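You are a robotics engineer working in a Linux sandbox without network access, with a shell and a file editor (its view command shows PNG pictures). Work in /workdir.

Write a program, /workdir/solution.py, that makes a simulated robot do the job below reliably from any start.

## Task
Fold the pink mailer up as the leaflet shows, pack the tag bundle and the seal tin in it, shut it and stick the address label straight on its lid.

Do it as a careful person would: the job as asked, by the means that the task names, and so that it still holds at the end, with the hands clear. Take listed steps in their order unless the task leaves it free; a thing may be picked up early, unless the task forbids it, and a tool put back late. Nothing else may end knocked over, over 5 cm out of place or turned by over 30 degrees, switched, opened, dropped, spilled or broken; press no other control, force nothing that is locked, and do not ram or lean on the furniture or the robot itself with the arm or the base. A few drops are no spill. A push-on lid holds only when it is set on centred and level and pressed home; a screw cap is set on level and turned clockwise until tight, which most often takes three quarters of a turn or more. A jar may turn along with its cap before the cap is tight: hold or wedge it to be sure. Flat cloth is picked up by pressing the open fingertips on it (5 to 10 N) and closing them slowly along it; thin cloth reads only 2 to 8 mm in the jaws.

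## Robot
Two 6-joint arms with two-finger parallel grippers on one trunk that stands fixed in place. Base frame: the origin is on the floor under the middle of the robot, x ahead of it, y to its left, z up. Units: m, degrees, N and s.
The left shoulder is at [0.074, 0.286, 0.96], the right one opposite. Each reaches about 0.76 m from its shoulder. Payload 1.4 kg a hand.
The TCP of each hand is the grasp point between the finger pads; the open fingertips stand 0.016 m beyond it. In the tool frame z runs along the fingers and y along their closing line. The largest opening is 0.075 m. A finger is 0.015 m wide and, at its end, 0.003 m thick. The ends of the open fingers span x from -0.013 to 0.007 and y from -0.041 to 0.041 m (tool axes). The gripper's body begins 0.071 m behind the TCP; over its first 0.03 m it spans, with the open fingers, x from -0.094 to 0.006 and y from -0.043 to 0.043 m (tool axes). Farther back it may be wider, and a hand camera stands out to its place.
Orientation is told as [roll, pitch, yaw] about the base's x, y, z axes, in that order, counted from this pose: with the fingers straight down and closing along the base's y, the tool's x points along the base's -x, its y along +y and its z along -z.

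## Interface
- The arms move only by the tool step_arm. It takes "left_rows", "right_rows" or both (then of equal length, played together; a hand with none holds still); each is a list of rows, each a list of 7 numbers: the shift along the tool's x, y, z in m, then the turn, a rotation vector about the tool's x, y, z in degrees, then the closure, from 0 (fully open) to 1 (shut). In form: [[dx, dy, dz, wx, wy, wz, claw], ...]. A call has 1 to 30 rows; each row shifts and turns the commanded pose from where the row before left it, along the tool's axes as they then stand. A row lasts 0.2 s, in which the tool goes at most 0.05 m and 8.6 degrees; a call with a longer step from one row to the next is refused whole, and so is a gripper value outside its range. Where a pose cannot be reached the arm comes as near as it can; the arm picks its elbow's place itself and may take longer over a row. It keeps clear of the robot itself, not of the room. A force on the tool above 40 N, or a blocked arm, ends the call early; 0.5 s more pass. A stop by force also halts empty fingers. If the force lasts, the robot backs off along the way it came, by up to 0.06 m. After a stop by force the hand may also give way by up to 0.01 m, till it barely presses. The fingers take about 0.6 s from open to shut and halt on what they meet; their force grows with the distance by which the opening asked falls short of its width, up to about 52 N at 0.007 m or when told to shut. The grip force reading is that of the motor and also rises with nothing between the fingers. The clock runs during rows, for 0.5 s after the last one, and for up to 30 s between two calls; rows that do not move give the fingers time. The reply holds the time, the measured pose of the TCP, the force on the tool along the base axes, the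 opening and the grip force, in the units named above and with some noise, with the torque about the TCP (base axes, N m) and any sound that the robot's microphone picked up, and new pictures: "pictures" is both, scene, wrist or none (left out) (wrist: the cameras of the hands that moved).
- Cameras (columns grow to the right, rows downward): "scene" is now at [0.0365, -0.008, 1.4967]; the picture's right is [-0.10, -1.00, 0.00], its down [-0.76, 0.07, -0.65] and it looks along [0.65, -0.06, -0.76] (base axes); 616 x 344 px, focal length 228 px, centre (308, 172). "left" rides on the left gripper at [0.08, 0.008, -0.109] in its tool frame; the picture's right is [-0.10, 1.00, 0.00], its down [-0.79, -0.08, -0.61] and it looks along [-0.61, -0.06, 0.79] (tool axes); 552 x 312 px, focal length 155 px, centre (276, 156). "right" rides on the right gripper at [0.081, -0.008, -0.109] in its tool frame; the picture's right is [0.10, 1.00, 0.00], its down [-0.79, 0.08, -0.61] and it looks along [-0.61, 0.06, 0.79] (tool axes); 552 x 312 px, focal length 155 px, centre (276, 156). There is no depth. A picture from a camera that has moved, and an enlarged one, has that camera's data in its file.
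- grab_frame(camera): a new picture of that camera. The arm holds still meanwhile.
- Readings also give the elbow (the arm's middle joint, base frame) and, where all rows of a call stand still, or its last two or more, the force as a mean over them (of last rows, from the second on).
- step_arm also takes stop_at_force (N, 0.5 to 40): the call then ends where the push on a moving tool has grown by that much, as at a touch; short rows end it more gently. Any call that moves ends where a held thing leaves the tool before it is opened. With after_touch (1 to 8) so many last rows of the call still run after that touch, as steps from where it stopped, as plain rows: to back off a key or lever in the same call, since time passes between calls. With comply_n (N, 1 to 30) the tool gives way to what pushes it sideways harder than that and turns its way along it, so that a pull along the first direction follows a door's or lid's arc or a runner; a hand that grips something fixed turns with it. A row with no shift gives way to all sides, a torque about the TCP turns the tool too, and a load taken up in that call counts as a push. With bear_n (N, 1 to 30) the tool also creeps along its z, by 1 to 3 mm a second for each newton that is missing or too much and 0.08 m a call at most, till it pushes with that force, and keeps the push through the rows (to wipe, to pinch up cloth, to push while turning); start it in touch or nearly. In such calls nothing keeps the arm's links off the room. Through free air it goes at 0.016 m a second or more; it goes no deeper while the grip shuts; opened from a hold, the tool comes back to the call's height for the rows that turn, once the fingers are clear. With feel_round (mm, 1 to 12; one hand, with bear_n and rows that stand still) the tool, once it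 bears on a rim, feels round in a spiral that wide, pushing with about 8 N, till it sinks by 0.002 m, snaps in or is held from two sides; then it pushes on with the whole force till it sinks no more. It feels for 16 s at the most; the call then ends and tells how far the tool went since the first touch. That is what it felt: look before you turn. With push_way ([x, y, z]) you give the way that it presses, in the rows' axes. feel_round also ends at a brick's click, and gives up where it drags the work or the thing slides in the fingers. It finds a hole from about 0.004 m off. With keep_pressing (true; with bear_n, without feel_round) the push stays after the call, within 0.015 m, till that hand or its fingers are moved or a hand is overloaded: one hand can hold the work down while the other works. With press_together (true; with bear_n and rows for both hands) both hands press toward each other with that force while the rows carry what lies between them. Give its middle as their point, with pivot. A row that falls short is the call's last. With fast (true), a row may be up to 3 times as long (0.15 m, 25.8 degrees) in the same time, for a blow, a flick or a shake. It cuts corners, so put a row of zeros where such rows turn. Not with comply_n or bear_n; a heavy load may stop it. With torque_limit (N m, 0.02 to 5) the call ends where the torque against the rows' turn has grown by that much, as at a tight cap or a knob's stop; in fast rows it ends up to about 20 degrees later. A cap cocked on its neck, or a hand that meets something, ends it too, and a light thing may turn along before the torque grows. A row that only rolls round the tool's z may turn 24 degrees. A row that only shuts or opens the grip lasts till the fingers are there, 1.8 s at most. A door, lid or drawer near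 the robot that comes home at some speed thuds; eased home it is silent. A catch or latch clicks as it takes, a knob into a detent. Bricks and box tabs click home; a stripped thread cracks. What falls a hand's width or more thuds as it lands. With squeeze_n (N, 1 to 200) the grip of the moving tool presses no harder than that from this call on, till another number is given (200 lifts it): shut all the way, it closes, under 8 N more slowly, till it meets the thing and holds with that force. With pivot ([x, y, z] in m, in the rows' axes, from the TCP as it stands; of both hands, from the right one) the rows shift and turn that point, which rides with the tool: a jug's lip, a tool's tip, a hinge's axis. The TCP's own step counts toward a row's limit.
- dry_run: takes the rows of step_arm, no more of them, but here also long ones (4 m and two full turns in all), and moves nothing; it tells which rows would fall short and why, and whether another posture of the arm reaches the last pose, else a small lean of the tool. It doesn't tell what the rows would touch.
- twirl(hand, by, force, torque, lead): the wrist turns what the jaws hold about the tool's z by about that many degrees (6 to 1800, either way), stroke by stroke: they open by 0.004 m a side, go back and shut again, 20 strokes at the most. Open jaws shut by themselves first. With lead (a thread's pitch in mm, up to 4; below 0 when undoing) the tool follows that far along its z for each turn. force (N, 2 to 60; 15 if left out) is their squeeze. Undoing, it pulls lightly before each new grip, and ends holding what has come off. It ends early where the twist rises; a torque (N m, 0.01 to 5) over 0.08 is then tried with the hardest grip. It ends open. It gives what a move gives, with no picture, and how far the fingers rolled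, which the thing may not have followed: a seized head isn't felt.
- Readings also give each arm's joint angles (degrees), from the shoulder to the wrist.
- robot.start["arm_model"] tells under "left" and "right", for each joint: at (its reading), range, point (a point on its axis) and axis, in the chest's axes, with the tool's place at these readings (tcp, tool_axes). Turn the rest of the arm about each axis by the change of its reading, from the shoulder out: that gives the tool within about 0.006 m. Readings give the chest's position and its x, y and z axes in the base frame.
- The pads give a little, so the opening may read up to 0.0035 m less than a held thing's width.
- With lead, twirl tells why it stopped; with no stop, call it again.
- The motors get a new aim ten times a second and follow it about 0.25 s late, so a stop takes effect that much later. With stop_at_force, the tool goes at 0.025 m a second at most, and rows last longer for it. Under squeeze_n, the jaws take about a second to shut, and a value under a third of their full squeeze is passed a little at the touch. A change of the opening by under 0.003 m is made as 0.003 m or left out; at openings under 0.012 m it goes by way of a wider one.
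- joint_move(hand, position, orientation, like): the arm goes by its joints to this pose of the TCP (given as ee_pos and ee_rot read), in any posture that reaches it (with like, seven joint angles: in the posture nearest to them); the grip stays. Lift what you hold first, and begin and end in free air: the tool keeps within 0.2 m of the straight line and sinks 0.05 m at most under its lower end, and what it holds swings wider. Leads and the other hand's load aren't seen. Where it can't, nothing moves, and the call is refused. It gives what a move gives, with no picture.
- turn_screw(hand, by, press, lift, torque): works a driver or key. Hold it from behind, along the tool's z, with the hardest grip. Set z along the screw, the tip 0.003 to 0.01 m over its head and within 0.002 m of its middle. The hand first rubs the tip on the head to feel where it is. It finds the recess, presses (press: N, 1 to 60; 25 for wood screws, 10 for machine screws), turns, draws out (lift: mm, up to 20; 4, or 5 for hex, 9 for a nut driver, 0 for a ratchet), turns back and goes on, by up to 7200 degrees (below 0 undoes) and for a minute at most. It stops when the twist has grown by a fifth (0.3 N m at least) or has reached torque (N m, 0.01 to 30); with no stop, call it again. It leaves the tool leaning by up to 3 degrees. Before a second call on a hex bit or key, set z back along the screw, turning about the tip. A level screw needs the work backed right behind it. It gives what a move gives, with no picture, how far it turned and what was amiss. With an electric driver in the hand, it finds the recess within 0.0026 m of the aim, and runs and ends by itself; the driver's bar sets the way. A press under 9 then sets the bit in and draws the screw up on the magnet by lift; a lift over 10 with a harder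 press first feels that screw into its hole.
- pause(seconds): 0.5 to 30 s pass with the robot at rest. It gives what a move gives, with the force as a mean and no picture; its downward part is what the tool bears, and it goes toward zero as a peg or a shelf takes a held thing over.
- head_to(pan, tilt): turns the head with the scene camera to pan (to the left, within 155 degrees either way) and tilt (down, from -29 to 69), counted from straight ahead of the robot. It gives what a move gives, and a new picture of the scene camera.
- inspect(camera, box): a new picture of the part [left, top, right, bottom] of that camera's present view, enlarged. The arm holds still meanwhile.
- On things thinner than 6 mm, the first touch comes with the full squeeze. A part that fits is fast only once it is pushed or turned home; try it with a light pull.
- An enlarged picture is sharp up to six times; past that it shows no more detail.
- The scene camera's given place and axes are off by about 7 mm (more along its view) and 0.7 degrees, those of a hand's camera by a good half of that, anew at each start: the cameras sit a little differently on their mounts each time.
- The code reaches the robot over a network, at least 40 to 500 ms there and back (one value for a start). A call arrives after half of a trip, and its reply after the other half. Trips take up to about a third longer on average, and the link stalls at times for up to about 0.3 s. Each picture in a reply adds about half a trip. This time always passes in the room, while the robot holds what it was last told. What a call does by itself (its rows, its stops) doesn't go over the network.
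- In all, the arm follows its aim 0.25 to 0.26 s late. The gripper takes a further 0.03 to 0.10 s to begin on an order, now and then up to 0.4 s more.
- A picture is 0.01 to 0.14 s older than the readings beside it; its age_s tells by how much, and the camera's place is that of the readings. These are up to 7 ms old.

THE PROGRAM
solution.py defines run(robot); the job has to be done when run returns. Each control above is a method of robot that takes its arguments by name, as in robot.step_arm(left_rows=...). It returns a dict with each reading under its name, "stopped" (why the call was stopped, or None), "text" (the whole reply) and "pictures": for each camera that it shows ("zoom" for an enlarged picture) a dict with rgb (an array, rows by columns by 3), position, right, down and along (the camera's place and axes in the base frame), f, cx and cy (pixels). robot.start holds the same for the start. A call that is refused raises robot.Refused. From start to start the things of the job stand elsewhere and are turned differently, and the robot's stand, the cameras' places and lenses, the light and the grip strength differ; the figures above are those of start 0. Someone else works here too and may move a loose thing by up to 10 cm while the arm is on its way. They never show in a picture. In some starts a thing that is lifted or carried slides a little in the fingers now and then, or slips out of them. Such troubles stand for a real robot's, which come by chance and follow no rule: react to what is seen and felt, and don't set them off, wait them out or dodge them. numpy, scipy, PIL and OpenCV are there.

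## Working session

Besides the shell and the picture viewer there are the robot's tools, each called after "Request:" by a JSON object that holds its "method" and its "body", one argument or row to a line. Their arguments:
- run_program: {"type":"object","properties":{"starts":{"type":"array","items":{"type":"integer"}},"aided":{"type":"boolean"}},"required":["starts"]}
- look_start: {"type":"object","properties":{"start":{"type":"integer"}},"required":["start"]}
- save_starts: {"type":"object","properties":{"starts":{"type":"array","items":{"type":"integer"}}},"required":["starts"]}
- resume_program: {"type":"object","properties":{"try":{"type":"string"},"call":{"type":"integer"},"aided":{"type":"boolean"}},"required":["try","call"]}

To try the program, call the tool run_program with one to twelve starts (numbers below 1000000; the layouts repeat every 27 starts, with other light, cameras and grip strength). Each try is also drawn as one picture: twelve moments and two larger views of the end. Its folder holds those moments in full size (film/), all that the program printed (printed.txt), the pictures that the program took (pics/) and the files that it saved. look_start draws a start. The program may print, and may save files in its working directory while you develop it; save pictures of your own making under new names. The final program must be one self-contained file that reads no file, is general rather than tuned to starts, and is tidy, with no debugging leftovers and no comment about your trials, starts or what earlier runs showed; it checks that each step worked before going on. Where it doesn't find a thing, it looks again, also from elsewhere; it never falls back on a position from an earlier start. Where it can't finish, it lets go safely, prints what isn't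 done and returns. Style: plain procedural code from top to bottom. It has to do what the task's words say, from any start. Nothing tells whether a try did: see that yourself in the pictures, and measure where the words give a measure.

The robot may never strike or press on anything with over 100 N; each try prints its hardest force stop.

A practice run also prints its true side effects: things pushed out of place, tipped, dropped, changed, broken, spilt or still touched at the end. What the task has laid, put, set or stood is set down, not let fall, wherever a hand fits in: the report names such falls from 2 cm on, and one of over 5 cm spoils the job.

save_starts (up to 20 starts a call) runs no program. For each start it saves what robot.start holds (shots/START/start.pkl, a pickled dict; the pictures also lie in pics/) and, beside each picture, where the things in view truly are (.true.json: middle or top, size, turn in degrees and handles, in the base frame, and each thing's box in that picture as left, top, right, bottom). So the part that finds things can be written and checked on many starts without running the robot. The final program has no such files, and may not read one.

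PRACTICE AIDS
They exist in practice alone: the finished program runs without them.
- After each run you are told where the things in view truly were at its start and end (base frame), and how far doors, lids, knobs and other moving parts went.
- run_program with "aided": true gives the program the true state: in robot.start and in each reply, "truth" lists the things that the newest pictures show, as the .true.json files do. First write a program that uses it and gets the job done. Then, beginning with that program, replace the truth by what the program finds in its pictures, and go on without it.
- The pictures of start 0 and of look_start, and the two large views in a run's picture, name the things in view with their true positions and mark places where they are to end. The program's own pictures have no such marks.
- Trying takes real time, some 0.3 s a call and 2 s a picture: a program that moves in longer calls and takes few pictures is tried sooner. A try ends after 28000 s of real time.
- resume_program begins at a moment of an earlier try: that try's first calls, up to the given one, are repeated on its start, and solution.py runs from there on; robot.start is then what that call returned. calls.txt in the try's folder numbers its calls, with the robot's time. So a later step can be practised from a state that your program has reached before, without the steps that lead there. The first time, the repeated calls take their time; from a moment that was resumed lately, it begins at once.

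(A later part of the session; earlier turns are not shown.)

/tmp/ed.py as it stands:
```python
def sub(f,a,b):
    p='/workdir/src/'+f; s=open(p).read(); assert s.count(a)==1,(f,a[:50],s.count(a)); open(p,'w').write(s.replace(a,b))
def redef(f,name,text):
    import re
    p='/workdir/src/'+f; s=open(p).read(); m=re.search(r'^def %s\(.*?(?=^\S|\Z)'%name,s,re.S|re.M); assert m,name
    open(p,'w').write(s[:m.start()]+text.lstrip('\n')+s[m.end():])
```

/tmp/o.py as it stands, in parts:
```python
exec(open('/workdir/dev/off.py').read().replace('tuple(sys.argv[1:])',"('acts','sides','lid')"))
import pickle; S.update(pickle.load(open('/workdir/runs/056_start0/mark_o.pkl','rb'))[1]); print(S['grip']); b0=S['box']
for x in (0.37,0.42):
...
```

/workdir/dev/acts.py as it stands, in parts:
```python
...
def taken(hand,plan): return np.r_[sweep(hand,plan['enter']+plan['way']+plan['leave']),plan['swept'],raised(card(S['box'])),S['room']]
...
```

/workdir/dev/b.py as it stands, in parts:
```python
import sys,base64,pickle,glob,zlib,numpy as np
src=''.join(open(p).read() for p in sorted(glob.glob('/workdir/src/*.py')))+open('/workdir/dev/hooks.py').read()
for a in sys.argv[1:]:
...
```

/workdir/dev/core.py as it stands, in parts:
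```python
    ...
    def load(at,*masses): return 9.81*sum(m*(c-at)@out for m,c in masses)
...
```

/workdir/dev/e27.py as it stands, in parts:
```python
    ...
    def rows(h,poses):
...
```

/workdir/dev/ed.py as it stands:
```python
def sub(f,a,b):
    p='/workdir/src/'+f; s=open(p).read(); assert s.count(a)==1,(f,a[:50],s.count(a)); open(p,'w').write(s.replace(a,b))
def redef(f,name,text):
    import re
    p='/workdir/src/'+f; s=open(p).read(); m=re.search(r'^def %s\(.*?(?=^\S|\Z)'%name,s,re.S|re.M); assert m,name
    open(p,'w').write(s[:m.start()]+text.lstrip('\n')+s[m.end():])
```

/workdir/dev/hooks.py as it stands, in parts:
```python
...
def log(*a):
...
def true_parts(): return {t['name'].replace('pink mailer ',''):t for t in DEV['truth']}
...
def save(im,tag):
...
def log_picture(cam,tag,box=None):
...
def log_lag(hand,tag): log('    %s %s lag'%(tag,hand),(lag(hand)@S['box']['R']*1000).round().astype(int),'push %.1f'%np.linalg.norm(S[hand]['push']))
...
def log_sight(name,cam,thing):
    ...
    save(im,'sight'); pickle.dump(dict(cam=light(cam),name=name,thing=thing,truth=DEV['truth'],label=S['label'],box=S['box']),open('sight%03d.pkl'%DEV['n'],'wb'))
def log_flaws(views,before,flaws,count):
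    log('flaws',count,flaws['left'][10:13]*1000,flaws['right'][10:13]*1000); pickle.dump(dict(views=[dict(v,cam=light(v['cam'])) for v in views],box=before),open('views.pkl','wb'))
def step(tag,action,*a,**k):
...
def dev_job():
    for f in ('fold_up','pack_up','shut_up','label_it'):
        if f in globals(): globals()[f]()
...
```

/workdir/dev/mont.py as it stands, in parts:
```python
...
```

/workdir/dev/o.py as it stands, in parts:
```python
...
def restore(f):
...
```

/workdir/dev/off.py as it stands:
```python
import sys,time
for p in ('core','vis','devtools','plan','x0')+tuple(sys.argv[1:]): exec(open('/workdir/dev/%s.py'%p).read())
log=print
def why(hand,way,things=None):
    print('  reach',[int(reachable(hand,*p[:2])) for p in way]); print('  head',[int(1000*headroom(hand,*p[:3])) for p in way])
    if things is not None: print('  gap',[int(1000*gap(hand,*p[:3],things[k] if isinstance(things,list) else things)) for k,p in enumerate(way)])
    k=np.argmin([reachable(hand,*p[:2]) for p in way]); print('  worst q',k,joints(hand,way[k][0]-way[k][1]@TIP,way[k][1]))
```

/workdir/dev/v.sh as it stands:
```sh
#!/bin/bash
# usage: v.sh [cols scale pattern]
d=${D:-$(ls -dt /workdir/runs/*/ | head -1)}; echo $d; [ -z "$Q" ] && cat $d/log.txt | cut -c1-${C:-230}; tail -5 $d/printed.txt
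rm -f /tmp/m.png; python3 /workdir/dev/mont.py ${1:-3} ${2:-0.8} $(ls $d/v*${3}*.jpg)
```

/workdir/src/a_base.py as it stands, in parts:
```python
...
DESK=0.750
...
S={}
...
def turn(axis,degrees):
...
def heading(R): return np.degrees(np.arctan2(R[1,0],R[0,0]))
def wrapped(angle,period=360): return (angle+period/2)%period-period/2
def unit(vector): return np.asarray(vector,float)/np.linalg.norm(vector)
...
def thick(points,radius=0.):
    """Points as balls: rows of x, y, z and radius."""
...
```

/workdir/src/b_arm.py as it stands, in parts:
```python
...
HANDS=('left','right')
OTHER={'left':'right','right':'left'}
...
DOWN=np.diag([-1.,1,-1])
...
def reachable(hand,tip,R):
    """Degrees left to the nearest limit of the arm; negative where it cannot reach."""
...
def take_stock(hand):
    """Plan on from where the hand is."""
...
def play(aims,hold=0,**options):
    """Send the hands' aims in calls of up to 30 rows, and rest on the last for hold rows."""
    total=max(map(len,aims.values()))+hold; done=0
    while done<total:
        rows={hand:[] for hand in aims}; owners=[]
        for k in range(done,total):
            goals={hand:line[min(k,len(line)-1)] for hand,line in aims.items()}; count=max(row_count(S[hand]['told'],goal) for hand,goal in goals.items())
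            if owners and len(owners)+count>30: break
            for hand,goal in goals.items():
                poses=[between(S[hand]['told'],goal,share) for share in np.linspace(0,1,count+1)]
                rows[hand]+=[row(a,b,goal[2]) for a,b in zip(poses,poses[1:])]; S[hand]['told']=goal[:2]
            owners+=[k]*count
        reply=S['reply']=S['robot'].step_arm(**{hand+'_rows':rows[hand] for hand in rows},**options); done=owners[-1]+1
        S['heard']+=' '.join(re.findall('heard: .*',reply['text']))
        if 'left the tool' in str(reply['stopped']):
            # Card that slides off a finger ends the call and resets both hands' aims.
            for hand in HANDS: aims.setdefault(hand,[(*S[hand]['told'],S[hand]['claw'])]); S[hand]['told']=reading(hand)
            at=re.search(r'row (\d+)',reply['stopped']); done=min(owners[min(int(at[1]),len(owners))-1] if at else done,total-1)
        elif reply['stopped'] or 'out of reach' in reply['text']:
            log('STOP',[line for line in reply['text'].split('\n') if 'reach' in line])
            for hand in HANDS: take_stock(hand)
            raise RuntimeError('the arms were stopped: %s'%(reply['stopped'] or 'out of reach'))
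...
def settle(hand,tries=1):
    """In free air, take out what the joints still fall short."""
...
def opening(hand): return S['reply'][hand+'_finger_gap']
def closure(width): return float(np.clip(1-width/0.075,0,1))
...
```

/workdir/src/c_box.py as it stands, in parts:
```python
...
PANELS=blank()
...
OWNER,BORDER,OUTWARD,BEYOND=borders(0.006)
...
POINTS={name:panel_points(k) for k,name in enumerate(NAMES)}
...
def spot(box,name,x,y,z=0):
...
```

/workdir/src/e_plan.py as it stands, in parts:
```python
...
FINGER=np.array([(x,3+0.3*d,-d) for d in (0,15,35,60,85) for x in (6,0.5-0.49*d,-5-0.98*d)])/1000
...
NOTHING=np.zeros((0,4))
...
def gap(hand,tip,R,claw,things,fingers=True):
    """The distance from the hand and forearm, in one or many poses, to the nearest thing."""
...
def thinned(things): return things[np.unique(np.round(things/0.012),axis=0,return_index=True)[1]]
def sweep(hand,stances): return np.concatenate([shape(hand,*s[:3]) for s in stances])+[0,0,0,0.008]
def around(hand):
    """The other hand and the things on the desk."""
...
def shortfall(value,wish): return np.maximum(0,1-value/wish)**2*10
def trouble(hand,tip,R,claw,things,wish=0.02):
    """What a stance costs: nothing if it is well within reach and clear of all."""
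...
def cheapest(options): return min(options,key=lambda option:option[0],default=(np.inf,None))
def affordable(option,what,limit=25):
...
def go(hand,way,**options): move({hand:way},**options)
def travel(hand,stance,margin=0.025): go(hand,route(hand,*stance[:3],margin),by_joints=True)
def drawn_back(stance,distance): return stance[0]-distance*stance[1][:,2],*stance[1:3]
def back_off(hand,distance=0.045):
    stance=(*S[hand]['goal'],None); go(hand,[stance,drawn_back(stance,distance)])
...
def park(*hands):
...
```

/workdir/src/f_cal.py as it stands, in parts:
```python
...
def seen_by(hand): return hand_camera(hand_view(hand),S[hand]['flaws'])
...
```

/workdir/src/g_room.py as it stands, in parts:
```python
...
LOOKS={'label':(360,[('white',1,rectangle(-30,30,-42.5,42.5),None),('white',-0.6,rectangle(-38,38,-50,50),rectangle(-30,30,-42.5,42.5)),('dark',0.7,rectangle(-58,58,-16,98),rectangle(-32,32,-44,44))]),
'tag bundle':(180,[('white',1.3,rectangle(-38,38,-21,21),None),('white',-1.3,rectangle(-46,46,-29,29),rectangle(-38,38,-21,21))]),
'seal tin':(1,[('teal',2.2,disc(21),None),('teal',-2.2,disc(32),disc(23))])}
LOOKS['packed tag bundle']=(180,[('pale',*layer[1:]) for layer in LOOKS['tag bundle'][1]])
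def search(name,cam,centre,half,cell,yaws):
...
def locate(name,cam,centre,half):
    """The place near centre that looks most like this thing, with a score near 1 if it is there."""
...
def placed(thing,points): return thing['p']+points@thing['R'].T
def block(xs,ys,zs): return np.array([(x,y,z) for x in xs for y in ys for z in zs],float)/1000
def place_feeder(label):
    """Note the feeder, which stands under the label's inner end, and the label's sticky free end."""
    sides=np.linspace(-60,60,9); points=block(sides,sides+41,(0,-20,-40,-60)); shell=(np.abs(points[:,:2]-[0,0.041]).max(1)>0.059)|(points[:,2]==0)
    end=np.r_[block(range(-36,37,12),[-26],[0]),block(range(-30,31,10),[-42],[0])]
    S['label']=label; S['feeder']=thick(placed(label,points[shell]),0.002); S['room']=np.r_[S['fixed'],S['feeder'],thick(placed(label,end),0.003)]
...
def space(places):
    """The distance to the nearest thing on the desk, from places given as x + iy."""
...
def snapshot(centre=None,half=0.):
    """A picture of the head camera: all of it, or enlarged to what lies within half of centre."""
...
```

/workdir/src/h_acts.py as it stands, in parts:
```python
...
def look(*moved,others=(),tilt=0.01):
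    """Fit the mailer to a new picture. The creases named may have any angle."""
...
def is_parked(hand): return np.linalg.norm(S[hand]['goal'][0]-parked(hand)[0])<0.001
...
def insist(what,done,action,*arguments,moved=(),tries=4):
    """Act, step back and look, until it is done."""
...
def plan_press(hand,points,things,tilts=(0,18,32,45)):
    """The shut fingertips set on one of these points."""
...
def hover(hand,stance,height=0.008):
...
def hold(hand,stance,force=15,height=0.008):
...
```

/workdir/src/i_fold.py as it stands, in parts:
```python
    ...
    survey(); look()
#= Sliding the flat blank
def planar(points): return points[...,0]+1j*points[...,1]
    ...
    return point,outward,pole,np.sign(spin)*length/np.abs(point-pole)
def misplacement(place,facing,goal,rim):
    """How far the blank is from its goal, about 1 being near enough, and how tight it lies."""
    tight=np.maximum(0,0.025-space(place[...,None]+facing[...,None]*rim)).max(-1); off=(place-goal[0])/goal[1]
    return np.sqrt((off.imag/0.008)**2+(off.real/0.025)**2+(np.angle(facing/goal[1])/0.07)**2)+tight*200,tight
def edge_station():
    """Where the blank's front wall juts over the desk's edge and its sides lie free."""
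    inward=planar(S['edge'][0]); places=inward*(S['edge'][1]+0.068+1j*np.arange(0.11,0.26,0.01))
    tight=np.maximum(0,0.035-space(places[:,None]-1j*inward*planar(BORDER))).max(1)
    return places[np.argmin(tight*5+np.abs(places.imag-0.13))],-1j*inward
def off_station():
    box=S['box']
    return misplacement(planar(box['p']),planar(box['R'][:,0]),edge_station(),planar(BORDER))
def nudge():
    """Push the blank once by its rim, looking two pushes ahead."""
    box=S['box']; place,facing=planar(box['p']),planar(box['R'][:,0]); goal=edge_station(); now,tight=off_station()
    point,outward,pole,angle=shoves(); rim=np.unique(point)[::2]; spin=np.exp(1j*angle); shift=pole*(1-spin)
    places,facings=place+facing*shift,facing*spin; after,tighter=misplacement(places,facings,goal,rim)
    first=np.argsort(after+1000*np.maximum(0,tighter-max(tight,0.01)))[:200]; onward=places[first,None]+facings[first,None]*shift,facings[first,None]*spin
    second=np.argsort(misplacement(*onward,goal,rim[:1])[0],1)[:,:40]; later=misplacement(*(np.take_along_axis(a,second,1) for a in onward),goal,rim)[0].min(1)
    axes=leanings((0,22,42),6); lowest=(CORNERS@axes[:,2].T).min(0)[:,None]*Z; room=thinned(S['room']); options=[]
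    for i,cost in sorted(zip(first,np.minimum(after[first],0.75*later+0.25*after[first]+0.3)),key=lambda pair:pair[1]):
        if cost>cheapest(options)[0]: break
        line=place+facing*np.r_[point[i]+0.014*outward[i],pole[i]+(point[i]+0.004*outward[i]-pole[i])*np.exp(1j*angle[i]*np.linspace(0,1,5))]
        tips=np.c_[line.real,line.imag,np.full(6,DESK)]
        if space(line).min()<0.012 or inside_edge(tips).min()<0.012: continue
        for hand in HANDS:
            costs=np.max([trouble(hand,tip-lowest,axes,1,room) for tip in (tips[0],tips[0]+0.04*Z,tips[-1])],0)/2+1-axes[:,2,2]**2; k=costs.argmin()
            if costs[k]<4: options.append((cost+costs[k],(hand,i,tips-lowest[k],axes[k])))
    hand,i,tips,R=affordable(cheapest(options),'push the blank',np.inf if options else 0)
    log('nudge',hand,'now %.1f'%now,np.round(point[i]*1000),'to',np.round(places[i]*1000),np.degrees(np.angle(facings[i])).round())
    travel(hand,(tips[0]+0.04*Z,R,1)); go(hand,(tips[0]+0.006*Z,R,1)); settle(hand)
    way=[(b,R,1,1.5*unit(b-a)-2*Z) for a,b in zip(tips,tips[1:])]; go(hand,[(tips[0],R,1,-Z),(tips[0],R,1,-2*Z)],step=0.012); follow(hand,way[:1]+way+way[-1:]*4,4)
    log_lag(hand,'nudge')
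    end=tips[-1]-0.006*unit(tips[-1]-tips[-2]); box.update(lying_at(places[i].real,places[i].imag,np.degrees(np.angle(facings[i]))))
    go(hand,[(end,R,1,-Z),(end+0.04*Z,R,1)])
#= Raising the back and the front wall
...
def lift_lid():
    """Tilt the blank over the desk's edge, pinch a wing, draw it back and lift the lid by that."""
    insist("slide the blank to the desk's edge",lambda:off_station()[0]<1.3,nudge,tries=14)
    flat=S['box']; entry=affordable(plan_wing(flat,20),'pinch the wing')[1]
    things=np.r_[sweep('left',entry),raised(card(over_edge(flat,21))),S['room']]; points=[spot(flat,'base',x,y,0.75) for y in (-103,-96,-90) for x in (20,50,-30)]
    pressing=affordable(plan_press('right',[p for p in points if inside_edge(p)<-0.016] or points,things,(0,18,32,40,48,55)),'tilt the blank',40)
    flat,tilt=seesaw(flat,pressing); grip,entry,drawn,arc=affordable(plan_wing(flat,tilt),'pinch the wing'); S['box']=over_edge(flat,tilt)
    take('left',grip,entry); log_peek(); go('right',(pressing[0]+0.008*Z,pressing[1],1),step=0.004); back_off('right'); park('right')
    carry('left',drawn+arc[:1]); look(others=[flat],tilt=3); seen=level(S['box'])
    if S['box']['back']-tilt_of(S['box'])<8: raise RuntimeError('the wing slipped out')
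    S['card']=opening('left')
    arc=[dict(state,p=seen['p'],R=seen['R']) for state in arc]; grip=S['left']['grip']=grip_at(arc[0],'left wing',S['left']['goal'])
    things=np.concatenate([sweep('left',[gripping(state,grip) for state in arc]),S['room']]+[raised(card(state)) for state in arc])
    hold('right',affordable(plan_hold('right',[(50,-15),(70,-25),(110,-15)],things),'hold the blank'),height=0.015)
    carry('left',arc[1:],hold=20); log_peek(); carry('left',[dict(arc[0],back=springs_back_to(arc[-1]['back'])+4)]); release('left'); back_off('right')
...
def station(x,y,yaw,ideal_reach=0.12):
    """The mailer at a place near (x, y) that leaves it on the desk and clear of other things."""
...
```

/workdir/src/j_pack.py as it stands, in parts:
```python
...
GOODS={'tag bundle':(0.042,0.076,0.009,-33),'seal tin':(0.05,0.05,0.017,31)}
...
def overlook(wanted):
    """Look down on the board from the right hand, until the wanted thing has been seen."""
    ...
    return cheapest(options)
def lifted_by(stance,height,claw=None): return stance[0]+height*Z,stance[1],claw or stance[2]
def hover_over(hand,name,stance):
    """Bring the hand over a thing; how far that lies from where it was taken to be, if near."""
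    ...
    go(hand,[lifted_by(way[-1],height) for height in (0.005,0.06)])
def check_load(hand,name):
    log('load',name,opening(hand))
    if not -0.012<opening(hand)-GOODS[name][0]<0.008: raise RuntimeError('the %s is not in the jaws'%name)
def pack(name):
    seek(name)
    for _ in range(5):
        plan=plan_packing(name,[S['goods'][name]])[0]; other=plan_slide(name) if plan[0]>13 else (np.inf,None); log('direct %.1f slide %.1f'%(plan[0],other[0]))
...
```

View /tmp/m.png

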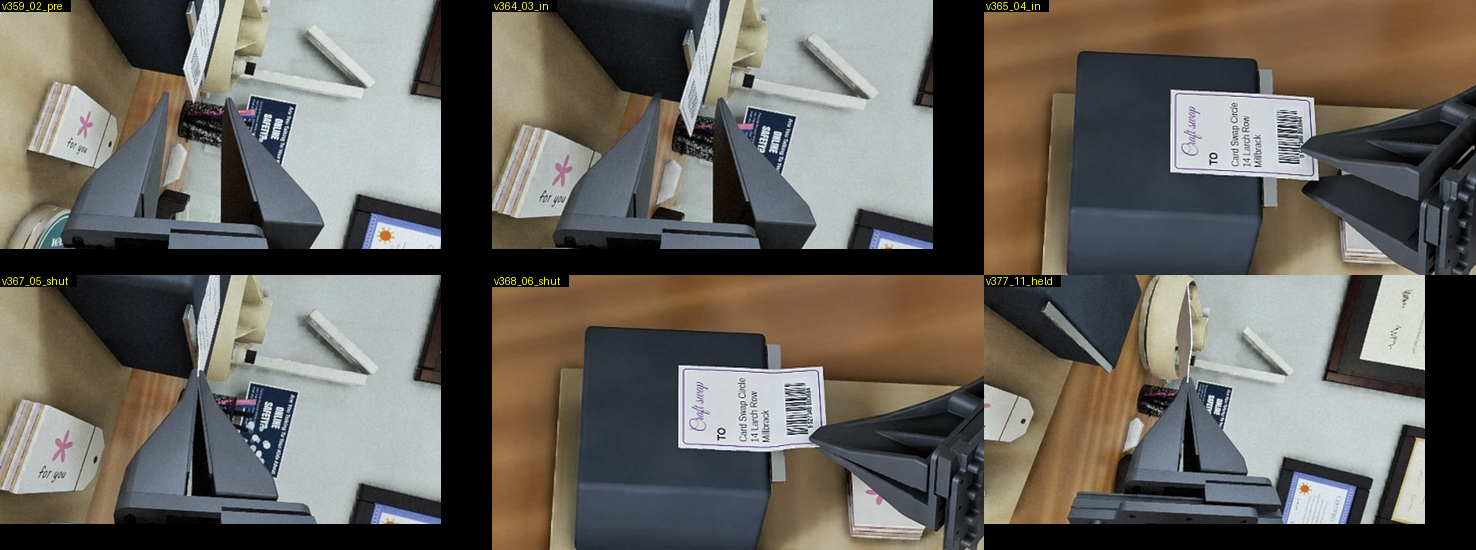

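```bash
cd /workdir; grep -h label runs/063_start0/log.txt | cut -c1-140; echo; grep -h label runs/064_start0/log.txt | cut -c1-140; tail -1 runs/064_start0/log.txt | grep -o "{'name': '[^}]*label[^}]*}"; python3 dev/mont.py 3 0.8 runs/062_start0/v353* runs/064_start0/v395* runs/064_start0/v441*
```

```text
[441] [{'name': 'tag bundle', 'centre': [0.436, -0.348, 0.768], 'size': [0.076, 0.042, 0.017], 'yaw': -18.0, 'tilt': 0, 'foot_top_z': [0.759
{'name': 'address label', 'centre': [0.36, 0.136, 0.808], 'size': [0.06, 0.085, 0.0], 'yaw': 4.0, 'tilt': 2, 'foot_top_z': [0.806, 0.81]}
{'name': 'label feeder', 'centre': [0.476, -0.223, 0.796], 'size': [0.12, 0.118, 0.075], 'yaw': -18.0, 'tilt': 0, 'foot_top_z': [0.759, 0.834]}
```

View /tmp/m.png

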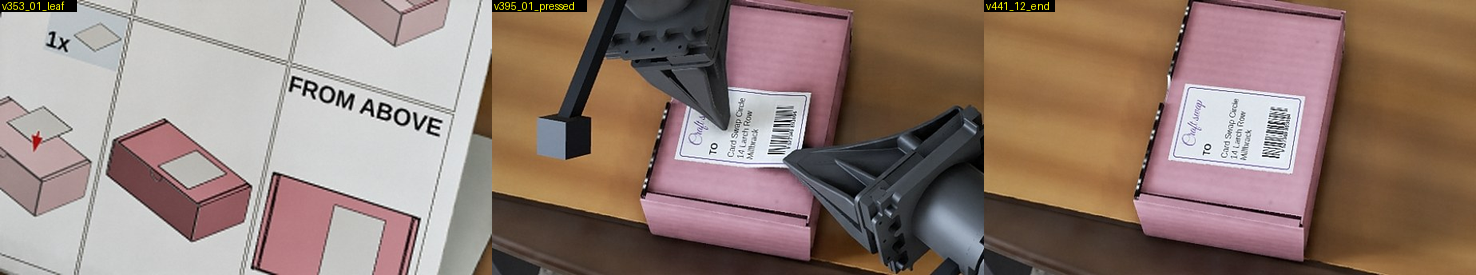

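```bash
cd /workdir; cat > src/l_label.py <<'E'
#= The label
# Pinches of the label's free end: the side they come from, their lean in the label's plane, their roll.
PINCHES=np.array([(side,lean,roll) for side in (-90,-65,-40,-20,0,20,40,65,90) for lean in range(-45,46,15) for roll in (1,-1) if abs(side)==90 or not lean])
def pinch_poses(label,tilt):
    """Fingertips and tool axes of all pinches, with the fingers this far from straight down."""
    side,lean,roll=PINCHES.T; places=np.c_[np.interp(side,[-90,-40,40,90],[-19,-13,13,19]),np.interp(abs(side),[0,40,90],[-32,-33,-36]),0*side]/1000
    axes=Rotation.from_euler('ZXY',np.c_[side,0*side+tilt,lean],degrees=True).as_matrix()@DOWN
    return placed(label,places),label['R']@axes*np.c_[roll,roll,abs(roll)][:,None]
def pinch_costs(hand,tips,axes,claw,things):
    ends=(tips,tips-0.04*axes[:,:,2],tips+0.08*Z)
    return np.max([trouble(hand,end,axes,claw,things,0.006)+shortfall(gap(hand,end,axes,claw,things,False),0.02) for end in ends],0)
def takings(hand):
    """For each pinch, what it costs to take the label off the feeder, and the stance."""
    things=np.r_[S['fixed'],S['feeder'],thick(placed(S['label'],block(range(-48,49,6),[-24],[-4])),0.001)]; options=[]
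    for tilt in (75,65,55,45):
        tips,axes=pinch_poses(S['label'],tilt); costs=pinch_costs(hand,tips,axes,0.55,things)+((75-tilt)/15)**2+abs(PINCHES[:,1])/15+abs(PINCHES[:,0])/90
        options.append([(cost,(tip,R,0.55)) for cost,tip,R in zip(costs,tips,axes)])
    return [cheapest(column) for column in zip(*options)]
def label_place(box,yaw=0): return dict(p=spot(box,'base',20,0,58),R=box['R']@turn(Z,yaw))
def layings(hand,box):
    """For each pinch, what it costs to lay the label on the lid, the stance, and the label's place."""
    finger=FINGER[:12]; things=thinned(S['room']); options=[]
    for yaw,tilt in [(yaw,tilt) for yaw in (0,180) for tilt in (72,64,56,48)]:
        place=label_place(box,yaw); tips,axes=pinch_poses(place,tilt); height=0.001-(np.r_[finger,finger*[1,-1,1]]@axes[:,2].T).min(0); tips=tips+height[:,None]*Z
        costs=pinch_costs(hand,tips,axes,1,things)+((72-tilt)/12)**2+(height/0.005)**2
        options.append([(cost,((tip,R,1),place)) for cost,tip,R in zip(costs,tips,axes)])
    return [cheapest(column) for column in zip(*options)]
def plan_label(box,taken):
    return cheapest([(a[0]+b[0],(hand,k,a[1])) for hand in HANDS for k,(a,b) in enumerate(zip(taken[hand],layings(hand,box)))])
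def present_lid(taken):
    """Push the shut mailer round, if the hand that can take the label cannot lay it where it stands."""
    box=S['box']; now=plan_label(box,taken)[0]; options=[]
    for x,swing in [(x,swing) for x in (0.39,0.44) for swing in range(-60,61,20)] if now>6 else ():
        state=station(x,0.11,heading(box['R'])+swing); options.append((plan_label(state,taken)[0]+abs(swing)/25+15*np.linalg.norm(state['p']-box['p']),state))
    cost,state=cheapest(options); log('label here %.1f there %.1f'%(now,cost),state and (state['p'],heading(state['R'])))
    if cost+2<now:
        goal=planar(state['p']),planar(state['R'][:,0]),(0.02,0.02,0.12)
        insist('turn the lid toward the label',lambda:off_goal(goal)[0]<1.2 or plan_label(S['box'],taken)[0]<cost,nudge,goal,tries=8)
def take_label(hand,stance):
    """Pinch the label's free end and peel it off the feeder."""
    before=S['label']; front=drawn_back(stance,0.04); travel(hand,lifted_by(front,0.06)); settle(hand)
    seen=locate('label',seen_by(hand),before['p'],0.04); log_sight('address label',seen_by(hand),seen)
    if seen['score']<0.7 or np.linalg.norm(seen['p']-before['p'])>0.02: raise RuntimeError('the label was not where it had been seen')
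    go(hand,[front,drawn_back(stance,0.025)]); settle(hand,2); go(hand,stance,step=0.005); log_lag(hand,'pinch'); go(hand,(None,None,1),hold=4); log('opening',opening(hand))
    log_picture(snapshot(before['p'],0.09),'pinch')
    if opening(hand)>0.0015: raise RuntimeError('the jaws caught the feeder')
    S[hand]['load']=stance; go(hand,[lifted_by(stance,height,1) for height in (0.03,0.1)],step=0.006)
def laying(stance,place):
    """The way down on which the label's drooping far end, once it touches, stays where it belongs."""
    tip,R,_=stance; far=(placed(place,0.04*Y)-tip)*[1,1,0]; length=np.linalg.norm(far); droop=length*min(0.8,abs(R[2,2])+0.1)
    return [(tip+height*Z+far*(1-np.sqrt(1-(min(height,droop)/length)**2)),R,1) for height in (0.09,droop+0.015,*np.linspace(droop,0,5))]
def lay_label(hand,pinch):
    """Lay the label on the lid; the other hand pins it down while the fingers draw off its glue."""
    other=OTHER[hand]; look(); stance,place=affordable(layings(hand,S['box'])[pinch],'lay the label',40); way=laying(stance,place); tip,R,_=stance
    points=placed(place,block([0],(10,20,0),[0])); pinning=affordable(plan_press(other,points,np.r_[sweep(hand,[stance,drawn_back(stance,0.04)]),S['room']]),'pin the label down',40)
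    travel(hand,way[0],0.08); go(hand,way[1]); settle(hand,2)
    if locate('label',snapshot(S['label']['p'],0.13),S['label']['p'],0.02)['score']>1: S[hand]['load']=None; raise RuntimeError('the label stayed on the feeder')
    log_label('held'); go(hand,way[2:],step=0.005,hold=1); log_lag(hand,'lay'); log_label('laid'); S[hand]['load']=None
    hold(other,pinning,10,0.015); go(hand,(tip+0.002*Z,R,0.88),hold=3)
    go(hand,[(tip-back*R[:,2]+up*Z,R,0.88) for back,up in ((0.024,0.008),(0.035,0.06))],step=0.005); park(hand); go(other,[pinning,lifted_by(pinning,0.04)])
def stick_label():
    if not overlook('label'): raise RuntimeError('the label was not on the feeder')
    park(); taken={hand:takings(hand) for hand in HANDS}; present_lid(taken)
    hand,pinch,stance=affordable(plan_label(S['box'],taken),'take the label',40); log('pinch',hand,PINCHES[pinch],stance[1][:,2]); take_label(hand,stance); lay_label(hand,pinch)
def label_on_lid():
    place=label_place(S['box']); cam=snapshot(place['p'],0.12); label=locate('stuck label',cam,place['p'],0.04); log_sight('address label',cam,label)
    return label if label['score']>0.6 else None
def press_label():
    """Press the label on all over, from its middle outward."""
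    label=label_on_lid(); points=sorted(placed(label,block((-20,0,20),(-33,-11,11,33),[0])),key=lambda point:np.linalg.norm(point-label['p']))
    hand,(tip,R,_)=affordable(cheapest([(cost,(hand,stance)) for hand in HANDS for cost,stance in [plan_press(hand,[label['p']],S['room'],(0,18))]]),'press the label on')
    stances=[(point+tip-label['p'],R,1) for point in points]; hover(hand,stances[0],0.015)
    go(hand,[stage for stance in stances for stage in (lifted_by(stance,0.012),stance,(*stance,-8*Z),(*stance,-8*Z),(*stance,-8*Z),stance,lifted_by(stance,0.012))],step=0.012); back_off(hand); park()
def label_up():
    step('label',insist,'stick the label on',label_on_lid,stick_label); step('press',press_label); look('lid'); label=label_on_lid()
    if not label or S['box']['lid']<83: raise RuntimeError('the mailer did not stay shut and labelled')
    askew=abs(wrapped(heading(label['R'])-heading(S['box']['R']),180)); log('askew',askew); log_label('end')
    if askew>6: print('The label is %.0f degrees askew.'%askew)
E
python3 - <<'E'
exec(open('/workdir/dev/ed.py').read())
sub('g_room.py',"LOOKS['packed tag bundle']=","LOOKS['stuck label']=(180,[(colour,1.3*np.sign(weight),*area) for colour,weight,*area in LOOKS['label'][1][:2]])\nLOOKS['packed tag bundle']=")
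redef('i_fold.py','shoves','''
def footprint():
    """The rim of the flat or the folded mailer, its outward directions, and points all over it."""
    if S['locked']: return planar(BORDER[OWNER==0]),planar(OUTWARD[OWNER==0]),planar(POINTS['base'])
    return planar(BORDER),planar(OUTWARD),planar(np.concatenate(list(POINTS.values())))
def shoves():
    """Pushes on the mailer's rim, each with the pole that it turns the mailer about, and how far."""
    point,outward,solid=footprint()
    free=np.abs((point+0.016*outward)[:,None]-solid).min(1)>0.0148; centre=solid.mean(); radius=np.abs(solid-centre).mean()
    if S['locked']: free&=np.abs(point[:,None]-planar(PANELS['base']['outline'])).min(1)>0.014
    choices=np.broadcast_arrays(point[free][1::3,None,None],outward[free][1::3,None,None],np.radians([-16,0,16])[:,None],np.array([0.007,0.014,0.026,0.045,0.07,0.1]))
    point,outward,slant,length=(a.ravel() for a in choices); force=-outward*np.exp(1j*slant)
    spin=(np.conj(point-centre)*force).imag/radius**2+1e-6; pole=centre+1j*force/spin
    return point,outward,pole,np.sign(spin)*length/np.abs(point-pole)
''')
redef('i_fold.py','misplacement','''
def misplacement(place,facing,goal,rim):
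    """How far the mailer is from a goal (place, facing, slack), 1 being near, and how tight it lies."""
    rim=place[...,None]+facing[...,None]*rim; tight=np.maximum(0,0.025-space(rim)).max(-1); off=(place-goal[0])/goal[1]; slack=goal[2]
    if S['locked']: tight=tight+np.maximum(0,S['edge'][1]+0.005-(rim/planar(S['edge'][0])).real).max(-1)
    return np.sqrt((off.real/slack[0])**2+(off.imag/slack[1])**2+(np.angle(facing/goal[1])/slack[2])**2)+tight*200,tight
''')
sub('i_fold.py',"np.abs(places.imag-0.13))],-1j*inward","np.abs(places.imag-0.13))],-1j*inward,(0.025,0.008,0.07)")
redef('i_fold.py','off_station','''
def off_goal(goal): return misplacement(planar(S['box']['p']),planar(S['box']['R'][:,0]),goal,footprint()[0])
''')
sub('i_fold.py','''def nudge():
    """Push the blank once by its rim, looking two pushes ahead."""
    box=S['box']; place,facing=planar(box['p']),planar(box['R'][:,0]); goal=edge_station(); now,tight=off_station()''','''def nudge(goal):
    """Push the mailer once by its rim, looking two pushes ahead."""
    box=S['box']; place,facing=planar(box['p']),planar(box['R'][:,0]); now,tight=off_goal(goal); height,wide,down=(0.044,0.008,0*Z) if S['locked'] else (0,0,-Z)''')
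sub('i_fold.py',"np.r_[point[i]+0.014*outward[i],pole[i]+(point[i]+0.004*outward[i]-pole[i])","np.r_[point[i]+(0.014+2*wide)*outward[i],pole[i]+(point[i]+(0.004+wide/2)*outward[i]-pole[i])")
sub('i_fold.py',"np.full(6,DESK)]","np.full(6,DESK+height)]")
sub('i_fold.py',"affordable(cheapest(options),'push the blank'","affordable(cheapest(options),'push the mailer'")
sub('i_fold.py',"1.5*unit(b-a)-2*Z) for a,b in zip(tips,tips[1:])]; go(hand,[(tips[0],R,1,-Z),(tips[0],R,1,-2*Z)]","1.5*unit(b-a)+2*down) for a,b in zip(tips,tips[1:])]; go(hand,[(tips[0],R,1,down),(tips[0],R,1,2*down)]")
sub('i_fold.py',"end=tips[-1]-0.006*unit","end=tips[-1]-(0.006+wide)*unit")
sub('i_fold.py',"go(hand,[(end,R,1,-Z),(end+0.04*Z,R,1)])","go(hand,[(end,R,1,down),(end+0.04*Z,R,1)])")
sub('i_fold.py','''insist("slide the blank to the desk's edge",lambda:off_station()[0]<1.3,nudge,tries=14)''','''goal=edge_station(); insist("slide the blank to the desk's edge",lambda:off_goal(goal)[0]<1.3,nudge,goal,tries=14)''')
sub('i_fold.py',"#= Sliding the flat blank","#= Sliding the mailer on the desk")
redef('h_acts.py','let_go','''
def put_back(hand):
    """Set what the hand carries down where it was taken."""
    stance=S[hand]['load']; S[hand]['load']=None; tip,R=S[hand]['goal']
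    go(hand,(np.maximum(tip,(stance[0]+0.08)*Z-[1,1,0]),R,1)); travel(hand,lifted_by(stance,0.08,1),0.05); go(hand,lifted_by(stance,0.001,1),step=0.01,hold=1); go(hand,stance,hold=3)
def let_go():
    """Take both hands off whatever they touch, and park them."""
    for hand in sorted(HANDS,key=lambda hand:S[hand]['grip'] is not None):
        if is_parked(hand): continue
        take_stock(hand)
        for _ in range(3):
            try:
                if S[hand]['load']: put_back(hand)
                if S[hand]['grip'] or opening(hand)>0.003: go(hand,(None,None,closure(opening(hand)+0.018)),hold=3,squeeze_n=200)
                S[hand]['grip']=None; tip,R=S[hand]['goal']; ways=[tip+0.05*unit(lift*Z-R[:,2]) for lift in (0,0.7,2)]
                go(hand,(cheapest([(trouble(hand,end,R,1,around(hand)),end) for end in ways])[1],R,None),squeeze_n=200); park(hand); break
            except RuntimeError as snag: print('While letting go, %s.'%snag)
''')
sub('j_pack.py',"def lifted_by(stance,height,claw=None): return stance[0]+height*Z,stance[1],claw or stance[2]\n","")
sub('e_plan.py',"def back_off(","def lifted_by(stance,height,claw=None): return stance[0]+height*Z,stance[1],claw or stance[2]\ndef back_off(")
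redef('j_pack.py','check_load','''
def check_load(hand,name):
    log('load',name,opening(hand))
    if opening(hand)<0.004: S[hand]['load']=None
    if not -0.012<opening(hand)-GOODS[name][0]<0.008: raise RuntimeError('the %s is not in the jaws'%name)
''')
sub('b_arm.py',"""        reply=S['reply']=S['robot'].step_arm(**{hand+'_rows':rows[hand] for hand in rows},**options); done=owners[-1]+1
""","""        try: reply=S['reply']=S['robot'].step_arm(**{hand+'_rows':rows[hand] for hand in rows},**options); done=owners[-1]+1
        except S['robot'].Refused as refusal: reply=dict(text='',stopped=str(refusal))
""")
s=open('/workdir/dev/hooks.py').read()
s=s.replace("'label_it'","'label_up'").replace("def log_flaws(","""def log_label(tag):
    cam=snapshot(S['box']['p']+0.06*Z,0.11); save(cam['rgb'],tag); T=true_parts(); t,m=T.get('address label'),T.get('pink mailer')
    if t and m: log('  LABEL',tag,((np.array(t['centre'])-m['centre'])@turn(Z,m['yaw'])*1000).round(),'yaw',wrapped(t['yaw']-m['yaw'],180),'tilt',t['tilt'],t.get('foot_top_z'))
def log_flaws(""")
open('/workdir/dev/hooks.py','w').write(s)
E
cat > /tmp/t1.py <<'E'
exec(open('/workdir/dev/o.py').read())
restore('runs/079_start0/mark_curl.pkl'); lay=pickle.load(open('/tmp/lay.pkl','rb')); S['fixed']=NOTHING; S['space']=S['space']*0+1
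S['box']=dict(S['box'],lid=90,tuck=89); box=S['box']
for k in sorted(lay):
    p,F,yaw=lay[k]; place_feeder(dict(p=p,R=F)); t=time.time(); taken={h:takings(h) for h in HANDS}
    def txt(state):
        c,(hand,i,st)=plan_label(state,taken); l=layings(hand,state)[i]
        return '%.1f %s %s take %.1f t%d lay %.1f t%d'%(c,hand[0],PINCHES[i],taken[hand][i][0],np.degrees(np.arccos(-st[1][2,2])),l[0],np.degrees(np.arccos(-l[1][0][1][2,2])))
    s=txt(box)
    if plan_label(box,taken)[0]>6:
        c,x,sw,st=min([(plan_label(st:=station(x,0.11,175+sw),taken)[0]+abs(sw)/25+15*np.linalg.norm(st['p']-box['p']),x,sw,st) for x in (0.39,0.44) for sw in range(-60,61,20)],key=lambda o:o[0]); s+=' | %.2f %d '%(x,sw)+txt(st)
    print('%2d %4d'%(k,yaw),s,'%.0fs'%(time.time()-t))
E
python3 /tmp/t1.py
```

```text
 0  -18 0.8 r [-20   0   1] take 0.2 t75 lay 0.6 t72 0s
 1   33 3.2 r [-40   0   1] take 0.9 t65 lay 2.3 t55 0s
 2   75 38.0 r [90 30 -1] take 33.8 t52 lay 4.2 t61 | 0.44 40 2.7 r [-90   0   1] take 1.7 t65 lay 1.0 t64 3s
 3 -165 0.6 l [ 0  0 -1] take 0.0 t75 lay 0.6 t72 0s
 4   81 48.7 l [90 15  1] take 44.1 t75 lay 4.7 t49 | 0.44 40 14.1 r [-90   0   1] take 13.1 t75 lay 1.0 t64 3s
 5   19 2.7 r [-40   0   1] take 0.4 t75 lay 2.3 t55 0s
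 6   38 14.3 r [-90  30  -1] take 9.2 t77 lay 5.1 t54 | 0.39 40 1.4 r [-65   0   1] take 0.7 t75 lay 0.7 t72 3s
 7 -171 0.6 l [ 0  0 -1] take 0.0 t75 lay 0.6 t72 0s
 8 -178 0.6 l [ 0  0 -1] take 0.0 t75 lay 0.6 t72 0s
 9   29 3.2 r [-40   0   1] take 0.9 t65 lay 2.3 t55 0s
10 -106 0.6 l [ 0  0 -1] take 0.0 t75 lay 0.6 t72 0s
11 -179 17.0 r [90 15 -1] take 13.7 t75 lay 3.3 t57 | 0.44 0 2.9 r [90  0 -1] take 1.3 t75 lay 1.6 t64 3s
12   19 2.7 r [-40   0   1] take 0.4 t75 lay 2.3 t55 0s
13    5 1.7 r [-20   0   1] take 1.1 t75 lay 0.6 t72 0s
14  -75 0.8 r [20  0  1] take 0.2 t75 lay 0.6 t72 0s
15   47 17.5 r [-65   0   1] take 0.7 t75 lay 16.8 t55 | 0.44 20 1.7 r [-65   0   1] take 0.7 t75 lay 1.0 t64 3s
16  144 7.9 l [65  0 -1] take 0.7 t75 lay 7.2 t48 | 0.39 -20 1.7 l [65  0 -1] take 0.7 t75 lay 1.0 t64 3s
17  -12 0.8 r [-20   0   1] take 0.2 t75 lay 0.6 t72 0s
18  -24 0.8 r [-20   0   1] take 0.2 t75 lay 0.6 t72 0s
19    8 0.8 r [-20   0   1] take 0.2 t75 lay 0.6 t72 0s
20   53 18.0 r [-65   0   1] take 1.2 t65 lay 16.8 t55 | 0.44 0 3.2 r [-65   0   1] take 1.2 t65 lay 2.0 t64 3s
21  109 14.0 l [90  0 -1] take 1.3 t75 lay 12.7 t48 | 0.39 -40 2.3 l [90  0 -1] take 1.3 t75 lay 1.0 t64 3s
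22   20 2.7 r [-40   0   1] take 0.4 t75 lay 2.3 t55 0s
23  122 14.0 l [90  0 -1] take 1.3 t75 lay 12.7 t48 | 0.44 0 2.9 r [90  0 -1] take 1.3 t75 lay 1.6 t64 3s
24  163 8.3 l [65  0 -1] take 1.1 t75 lay 7.2 t48 | 0.39 -20 2.1 l [65  0 -1] take 1.1 t75 lay 1.0 t64 3s
25 -177 0.8 l [20  0 -1] take 0.2 t75 lay 0.6 t72 0s
26   87 32.0 r [90 30 -1] take 27.8 t68 lay 4.2 t61 | 0.39 -40 26.0 r [-90 -30   1] take 24.6 t68 lay 1.4 t74 3s
```

```bash
cd /workdir; cat > /tmp/t2.py <<'E'
exec(open('/workdir/dev/o.py').read())
restore('runs/079_start0/mark_curl.pkl'); lay=pickle.load(open('/tmp/lay.pkl','rb')); S['fixed']=NOTHING
for k in (26,4):
    p,F,yaw=lay[k]; place_feeder(dict(p=p,R=F)); things=np.r_[S['feeder'],thick(placed(S['label'],block(range(-48,49,6),[-24],[-4])),0.001)]
    for hand,side,roll in (('right',-90,0),('right',-90,180),('left',90,180)):
        print(k,hand,side,roll,'tilt 40..100')
        for lean in (range(-25,6,5) if roll==0 else range(0,46,15) if side<0 else range(-5,26,10)):
            s=''
            for tilt in range(40,101,10):
                R=F@turn(Z,side)@turn(X,tilt)@turn(Y,lean)@turn(Z,roll)@DOWN; tip=p+F@[side/90*0.020,-0.038,0]
                s+='  %4d/%3d'%(min(reachable(hand,t,R) for t in (tip,tip-0.03*R[:,2],tip+0.05*Z)),1000*gap(hand,tip,R,0.65,things))
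            print('  lean %3d'%lean,s)
E
python3 /tmp/t2.py
```

```text
26 right -90 0 tilt 40..100
  lean -25     29/  0    30/ -3    26/ -5    16/ -2     7/ -3     1/ -7   -35/ -2
  lean -20     11/  1    11/  0    11/ -1     8/ -2     3/ -2    -2/ -3   -60/ -1
  lean -15     -7/  2    -8/  1   -10/  0   -19/  0   -37/  1   -91/  0  -146/  0
  lean -10    -25/  4   -28/  3   -34/  2   -47/  2   -71/  3  -108/  3  -125/  2
  lean  -5    -45/  5   -48/  5   -58/  5   -73/  4   -97/  4  -125/  7  -129/  6
  lean   0    -64/  6   -70/  6   -81/  6   -97/  6  -120/  6  -141/  8  -148/  6
  lean   5    -84/  6   -92/  6  -104/  7  -119/  7  -139/  7  -157/  8  -165/  7
26 right -90 180 tilt 40..100
  lean   0    -50/ -3   -44/ -4   -36/ -8   -30/ -2   -46/ -2   -71/ -8   -96/ -4
  lean  15    -55/  2   -63/  0   -74/ -6   -87/ -2  -100/  0  -113/ -8  -123/ -2
  lean  30   -115/  5  -122/  4  -131/  3  -141/  2  -152/  3  -162/  2  -171/  2
  lean  45   -172/  9  -177/  9  -184/  9  -192/  9  -200/  9  -208/  9  -216/  9
26 left 90 180 tilt 40..100
  lean  -5   -186/  6  -161/  6  -137/  7  -116/  7  -103/  7  -105/  8  -126/  7
  lean   5   -145/  5  -120/  5   -98/  5   -80/  4   -72/  4   -76/  7   -93/  6
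  lean  15   -109/  2   -85/  1   -65/  0   -51/  0   -46/  1   -51/  0   -65/  0
  lean  25    -79/  0   -57/ -3   -39/ -5   -28/ -2   -25/ -3   -30/ -7   -42/ -2
4 right -90 0 tilt 40..100
  lean -25     57/  0    47/ -3    38/ -5    30/ -2    25/ -3     8/ -7   -14/ -2
  lean -20     49/  1    44/  0    35/ -1    26/ -2    20/ -2    12/ -3   -14/ -1
  lean -15     34/  2    42/  1    32/  0    23/  0    15/  1    12/  0   -16/  0
  lean -10     17/  4    27/  3    29/  2    20/  2    11/  3     7/  3   -19/  2
  lean  -5      0/  5     9/  5    18/  5    18/  4     8/  4     2/  7   -33/  6
  lean   0    -17/  6    -9/  6    -2/  6     0/  6     0/  6    -2/  8   -56/  6
  lean   5    -36/  6   -29/  6   -25/  7   -28/  7   -40/  7   -95/  8  -147/  7
4 right -90 180 tilt 40..100
  lean   0    -49/ -3   -51/ -4   -54/ -8   -55/ -2   -55/ -2    -2/ -8   -60/ -4
  lean  15    -62/  2   -58/  0   -50/ -6   -37/ -2   -40/  0   -71/ -8  -103/ -2
  lean  30    -69/  5   -68/  4   -70/  3   -78/  2   -88/  3  -100/  2  -110/  2
  lean  45   -130/  9  -129/  9  -131/  9  -135/  9  -142/  9  -150/  9  -159/  9
4 left 90 180 tilt 40..100
  lean  -5   -135/  6  -121/  6  -107/  7   -94/  7   -78/  7   -60/  8  -115/  7
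  lean   5    -92/  5   -76/  5   -60/  5   -44/  4   -32/  4   -33/  7   -57/  6
  lean  15    -53/  2   -37/  1   -22/  0    -9/  0    -3/  1    -8/  0   -25/  0
  lean  25    -19/  0    -4/ -3     8/ -5    17/ -2    19/ -3    14/ -7     0/ -2
```

```bash
cd /workdir; python3 - <<'E'
exec(open('/workdir/dev/ed.py').read())
sub('l_label.py',"range(-45,46,15)","range(-30,31,10)")
sub('l_label.py',"np.interp(abs(side),[0,40,90],[-32,-33,-36]),0*side]","np.interp(abs(side),[0,40,90],[-32,-33,-36])-abs(lean)/7,0*side]")
E
python3 /tmp/t1.py | grep '^ \?\(2\|4\|26\) '; python3 dev/b.py runs/079_start0/mark_curl.pkl
```

```text
 2   75 36.4 r [90 30 -1] take 32.3 t52 lay 4.1 t61 | 0.44 40 2.7 r [-90   0   1] take 1.7 t65 lay 1.0 t64 3s
 4   81 47.7 l [90 10  1] take 43.8 t75 lay 3.9 t56 | 0.44 40 3.7 r [-90 -10   1] take 2.6 t75 lay 1.1 t64 3s
26   87 34.7 r [90 30 -1] take 30.6 t68 lay 4.1 t61 | 0.39 -60 14.8 r [-90 -20   1] take 14.0 t48 lay 0.8 t73 3s
resume at call 508
```

Request:
{"method": "resume_program", "body": {
  "try": "079_start0",
  "call": 508,
  "aided": true
}}

```text
start 0: the program ran to its end; ended at 1186 s after 31 calls; force stops 0; side effects: none; picture: runs/081_start0/film.png
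truly, at the start (base frame, m): pink mailer middle [0.428, 0.124, 0.751], turned -103.0 degrees; tag bundle middle [0.436, -0.348, 0.768], turned -18.0 degrees; pink mailer inside top [0.432, 0.123, 0.752], turned -103.0 degrees; seal tin middle [0.412, -0.421, 0.767], turned -18.0 degrees; address label middle [0.464, -0.262, 0.834], turned -18.0 degrees; pink mailer right front ear middle [0.322, 0.038, 0.751], turned to -0.0 degrees (shut 90.0, open 0.0); pink mailer front wall middle [0.345, 0.143, 0.751], turned to 0.0 degrees (shut 90.0, open 0.0); pink mailer right outer wall middle [0.401, 0.012, 0.751], turned to -0.0 degrees (shut 90.0, open 0.0); pink mailer right wall top middle [0.394, -0.019, 0.751], turned to 0.0 degrees (shut 90.0, open 0.0); pink mailer right inner wall middle [0.387, -0.049, 0.751], turned to 0.0 degrees (shut 90.0, open 0.0); pink mailer right back ear middle [0.484, -0.001, 0.751], turned to 0.0 degrees (shut 90.0, open 0.0); pink mailer left front ear middle [0.371, 0.248, 0.751], turned to -0.0 degrees (shut 90.0, open 0.0); pink mailer back wall middle [0.511, 0.104, 0.751], turned to -0.0 degrees (shut 90.0, open 0.0); pink mailer left outer wall middle [0.454, 0.236, 0.751], turned to -0.0 degrees (shut 90.0, open 0.0); pink mailer left wall top middle [0.461, 0.266, 0.751], turned to 0.0 degrees (shut 90.0, open 0.0); label feeder middle [0.476, -0.223, 0.796], turned -18.0 degrees
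truly, at the end (base frame, m): pink mailer middle [0.387, 0.122, 0.751], turned 174.0 degrees; tag bundle middle [0.418, 0.115, 0.761], turned -90.0 degrees; pink mailer inside top [0.387, 0.118, 0.752], turned 174.0 degrees; seal tin middle [0.348, 0.121, 0.76], turned -7.0 degrees; address label middle [0.464, -0.262, 0.834], turned -18.0 degrees; pink mailer tuck flap middle [0.394, 0.178, 0.857], turned to 67.1 degrees (shut 90.0, open 0.0); swap goods board middle [0.45, -0.305, 0.754], turned -18.0 degrees; pink mailer right lid wing middle [0.315, 0.133, 0.823], turned to 100.1 degrees (shut 90.0, open 0.0); pink mailer front wall middle [0.393, 0.178, 0.78], turned to 89.8 degrees (shut 90.0, open 0.0); label feeder middle [0.476, -0.223, 0.796], turned -18.0 degrees; pink mailer right wall top middle [0.304, 0.131, 0.809], turned to 88.4 degrees (shut 90.0, open 0.0); pink mailer right outer wall middle [0.302, 0.131, 0.78], turned to 89.6 degrees (shut 90.0, open 0.0); pink mailer lid middle [0.386, 0.112, 0.84], turned to 55.7 degrees (shut 90.0, open 0.0)
truly, parts that move: pink mailer right front ear turns from 90 (shut) to 0 (open) degrees: -0 at the start, -0 to -0 on the way, -0 at the end; pink mailer front wall turns from 90 (shut) to 0 (open) degrees: 0 at the start, 0 to 91 on the way, 89.8 at the end; pink mailer right outer wall turns from 90 (shut) to 0 (open) degrees: -0 at the start, -0 to 89.6 on the way, 89.6 at the end; pink mailer right wall top turns from 90 (shut) to 0 (open) degrees: 0 at the start, 0 to 88.4 on the way, 88.4 at the end; pink mailer right inner wall turns from 90 (shut) to 0 (open) degrees: 0 at the start, 0 to 0 on the way, 0 at the end; pink mailer right back ear turns from 90 (shut) to 0 (open) degrees: 0 at the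 start, 0 to 0 on the way, 0 at the end; pink mailer left front ear turns from 90 (shut) to 0 (open) degrees: -0 at the start, -0 to -0 on the way, -0 at the end; pink mailer back wall turns from 90 (shut) to 0 (open) degrees: -0 at the start, -0 to 91.3 on the way, 90.1 at the end
While trying to tuck the lid in, the arms were stopped: out of reach.
```

```bash
cd /workdir; C=170 dev/v.sh 4 0.6 | grep -v '^  \+[~^F]\| == \|held thing' | sed 's/R[BF]E.*//'
```

```text
/workdir/runs/081_start0/
[508] #### curl  t=1114 real=0
[517]     curl left lag [ 4 22  7] push 3.1
[518]     peek T(388 122 751 174 t0)  front 91 back 90 lid 52 tuck 114 RW 90 RR 88 RG 100 LW 90 LL 90
[525]   look (391 126 175 t0) 0.68 T(388 122 751 174 t0)  lid 54 tuck 67/63 RG 100 LG ?/102
[533] STOP ['right hand out of reach, approached as far as the arm can: row 5 (row 5: the arm would meet the other arm; short by 0.003 m and 0.0 degrees)']
[533] SNAG the arms were stopped: out of reach
[539]   look (391 126 175 t0) 0.69 T(387 122 751 174 t0)  lid 56 tuck 67/63 RG 100 LG ?/102
[539] FAILED             ^^^^^^^^^^^^^^^^^^^^^^^^^^^^^^^^^^^^^
RuntimeError: could not tuck the lid in

While trying to tuck the lid in, the arms were stopped: out of reach.
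```

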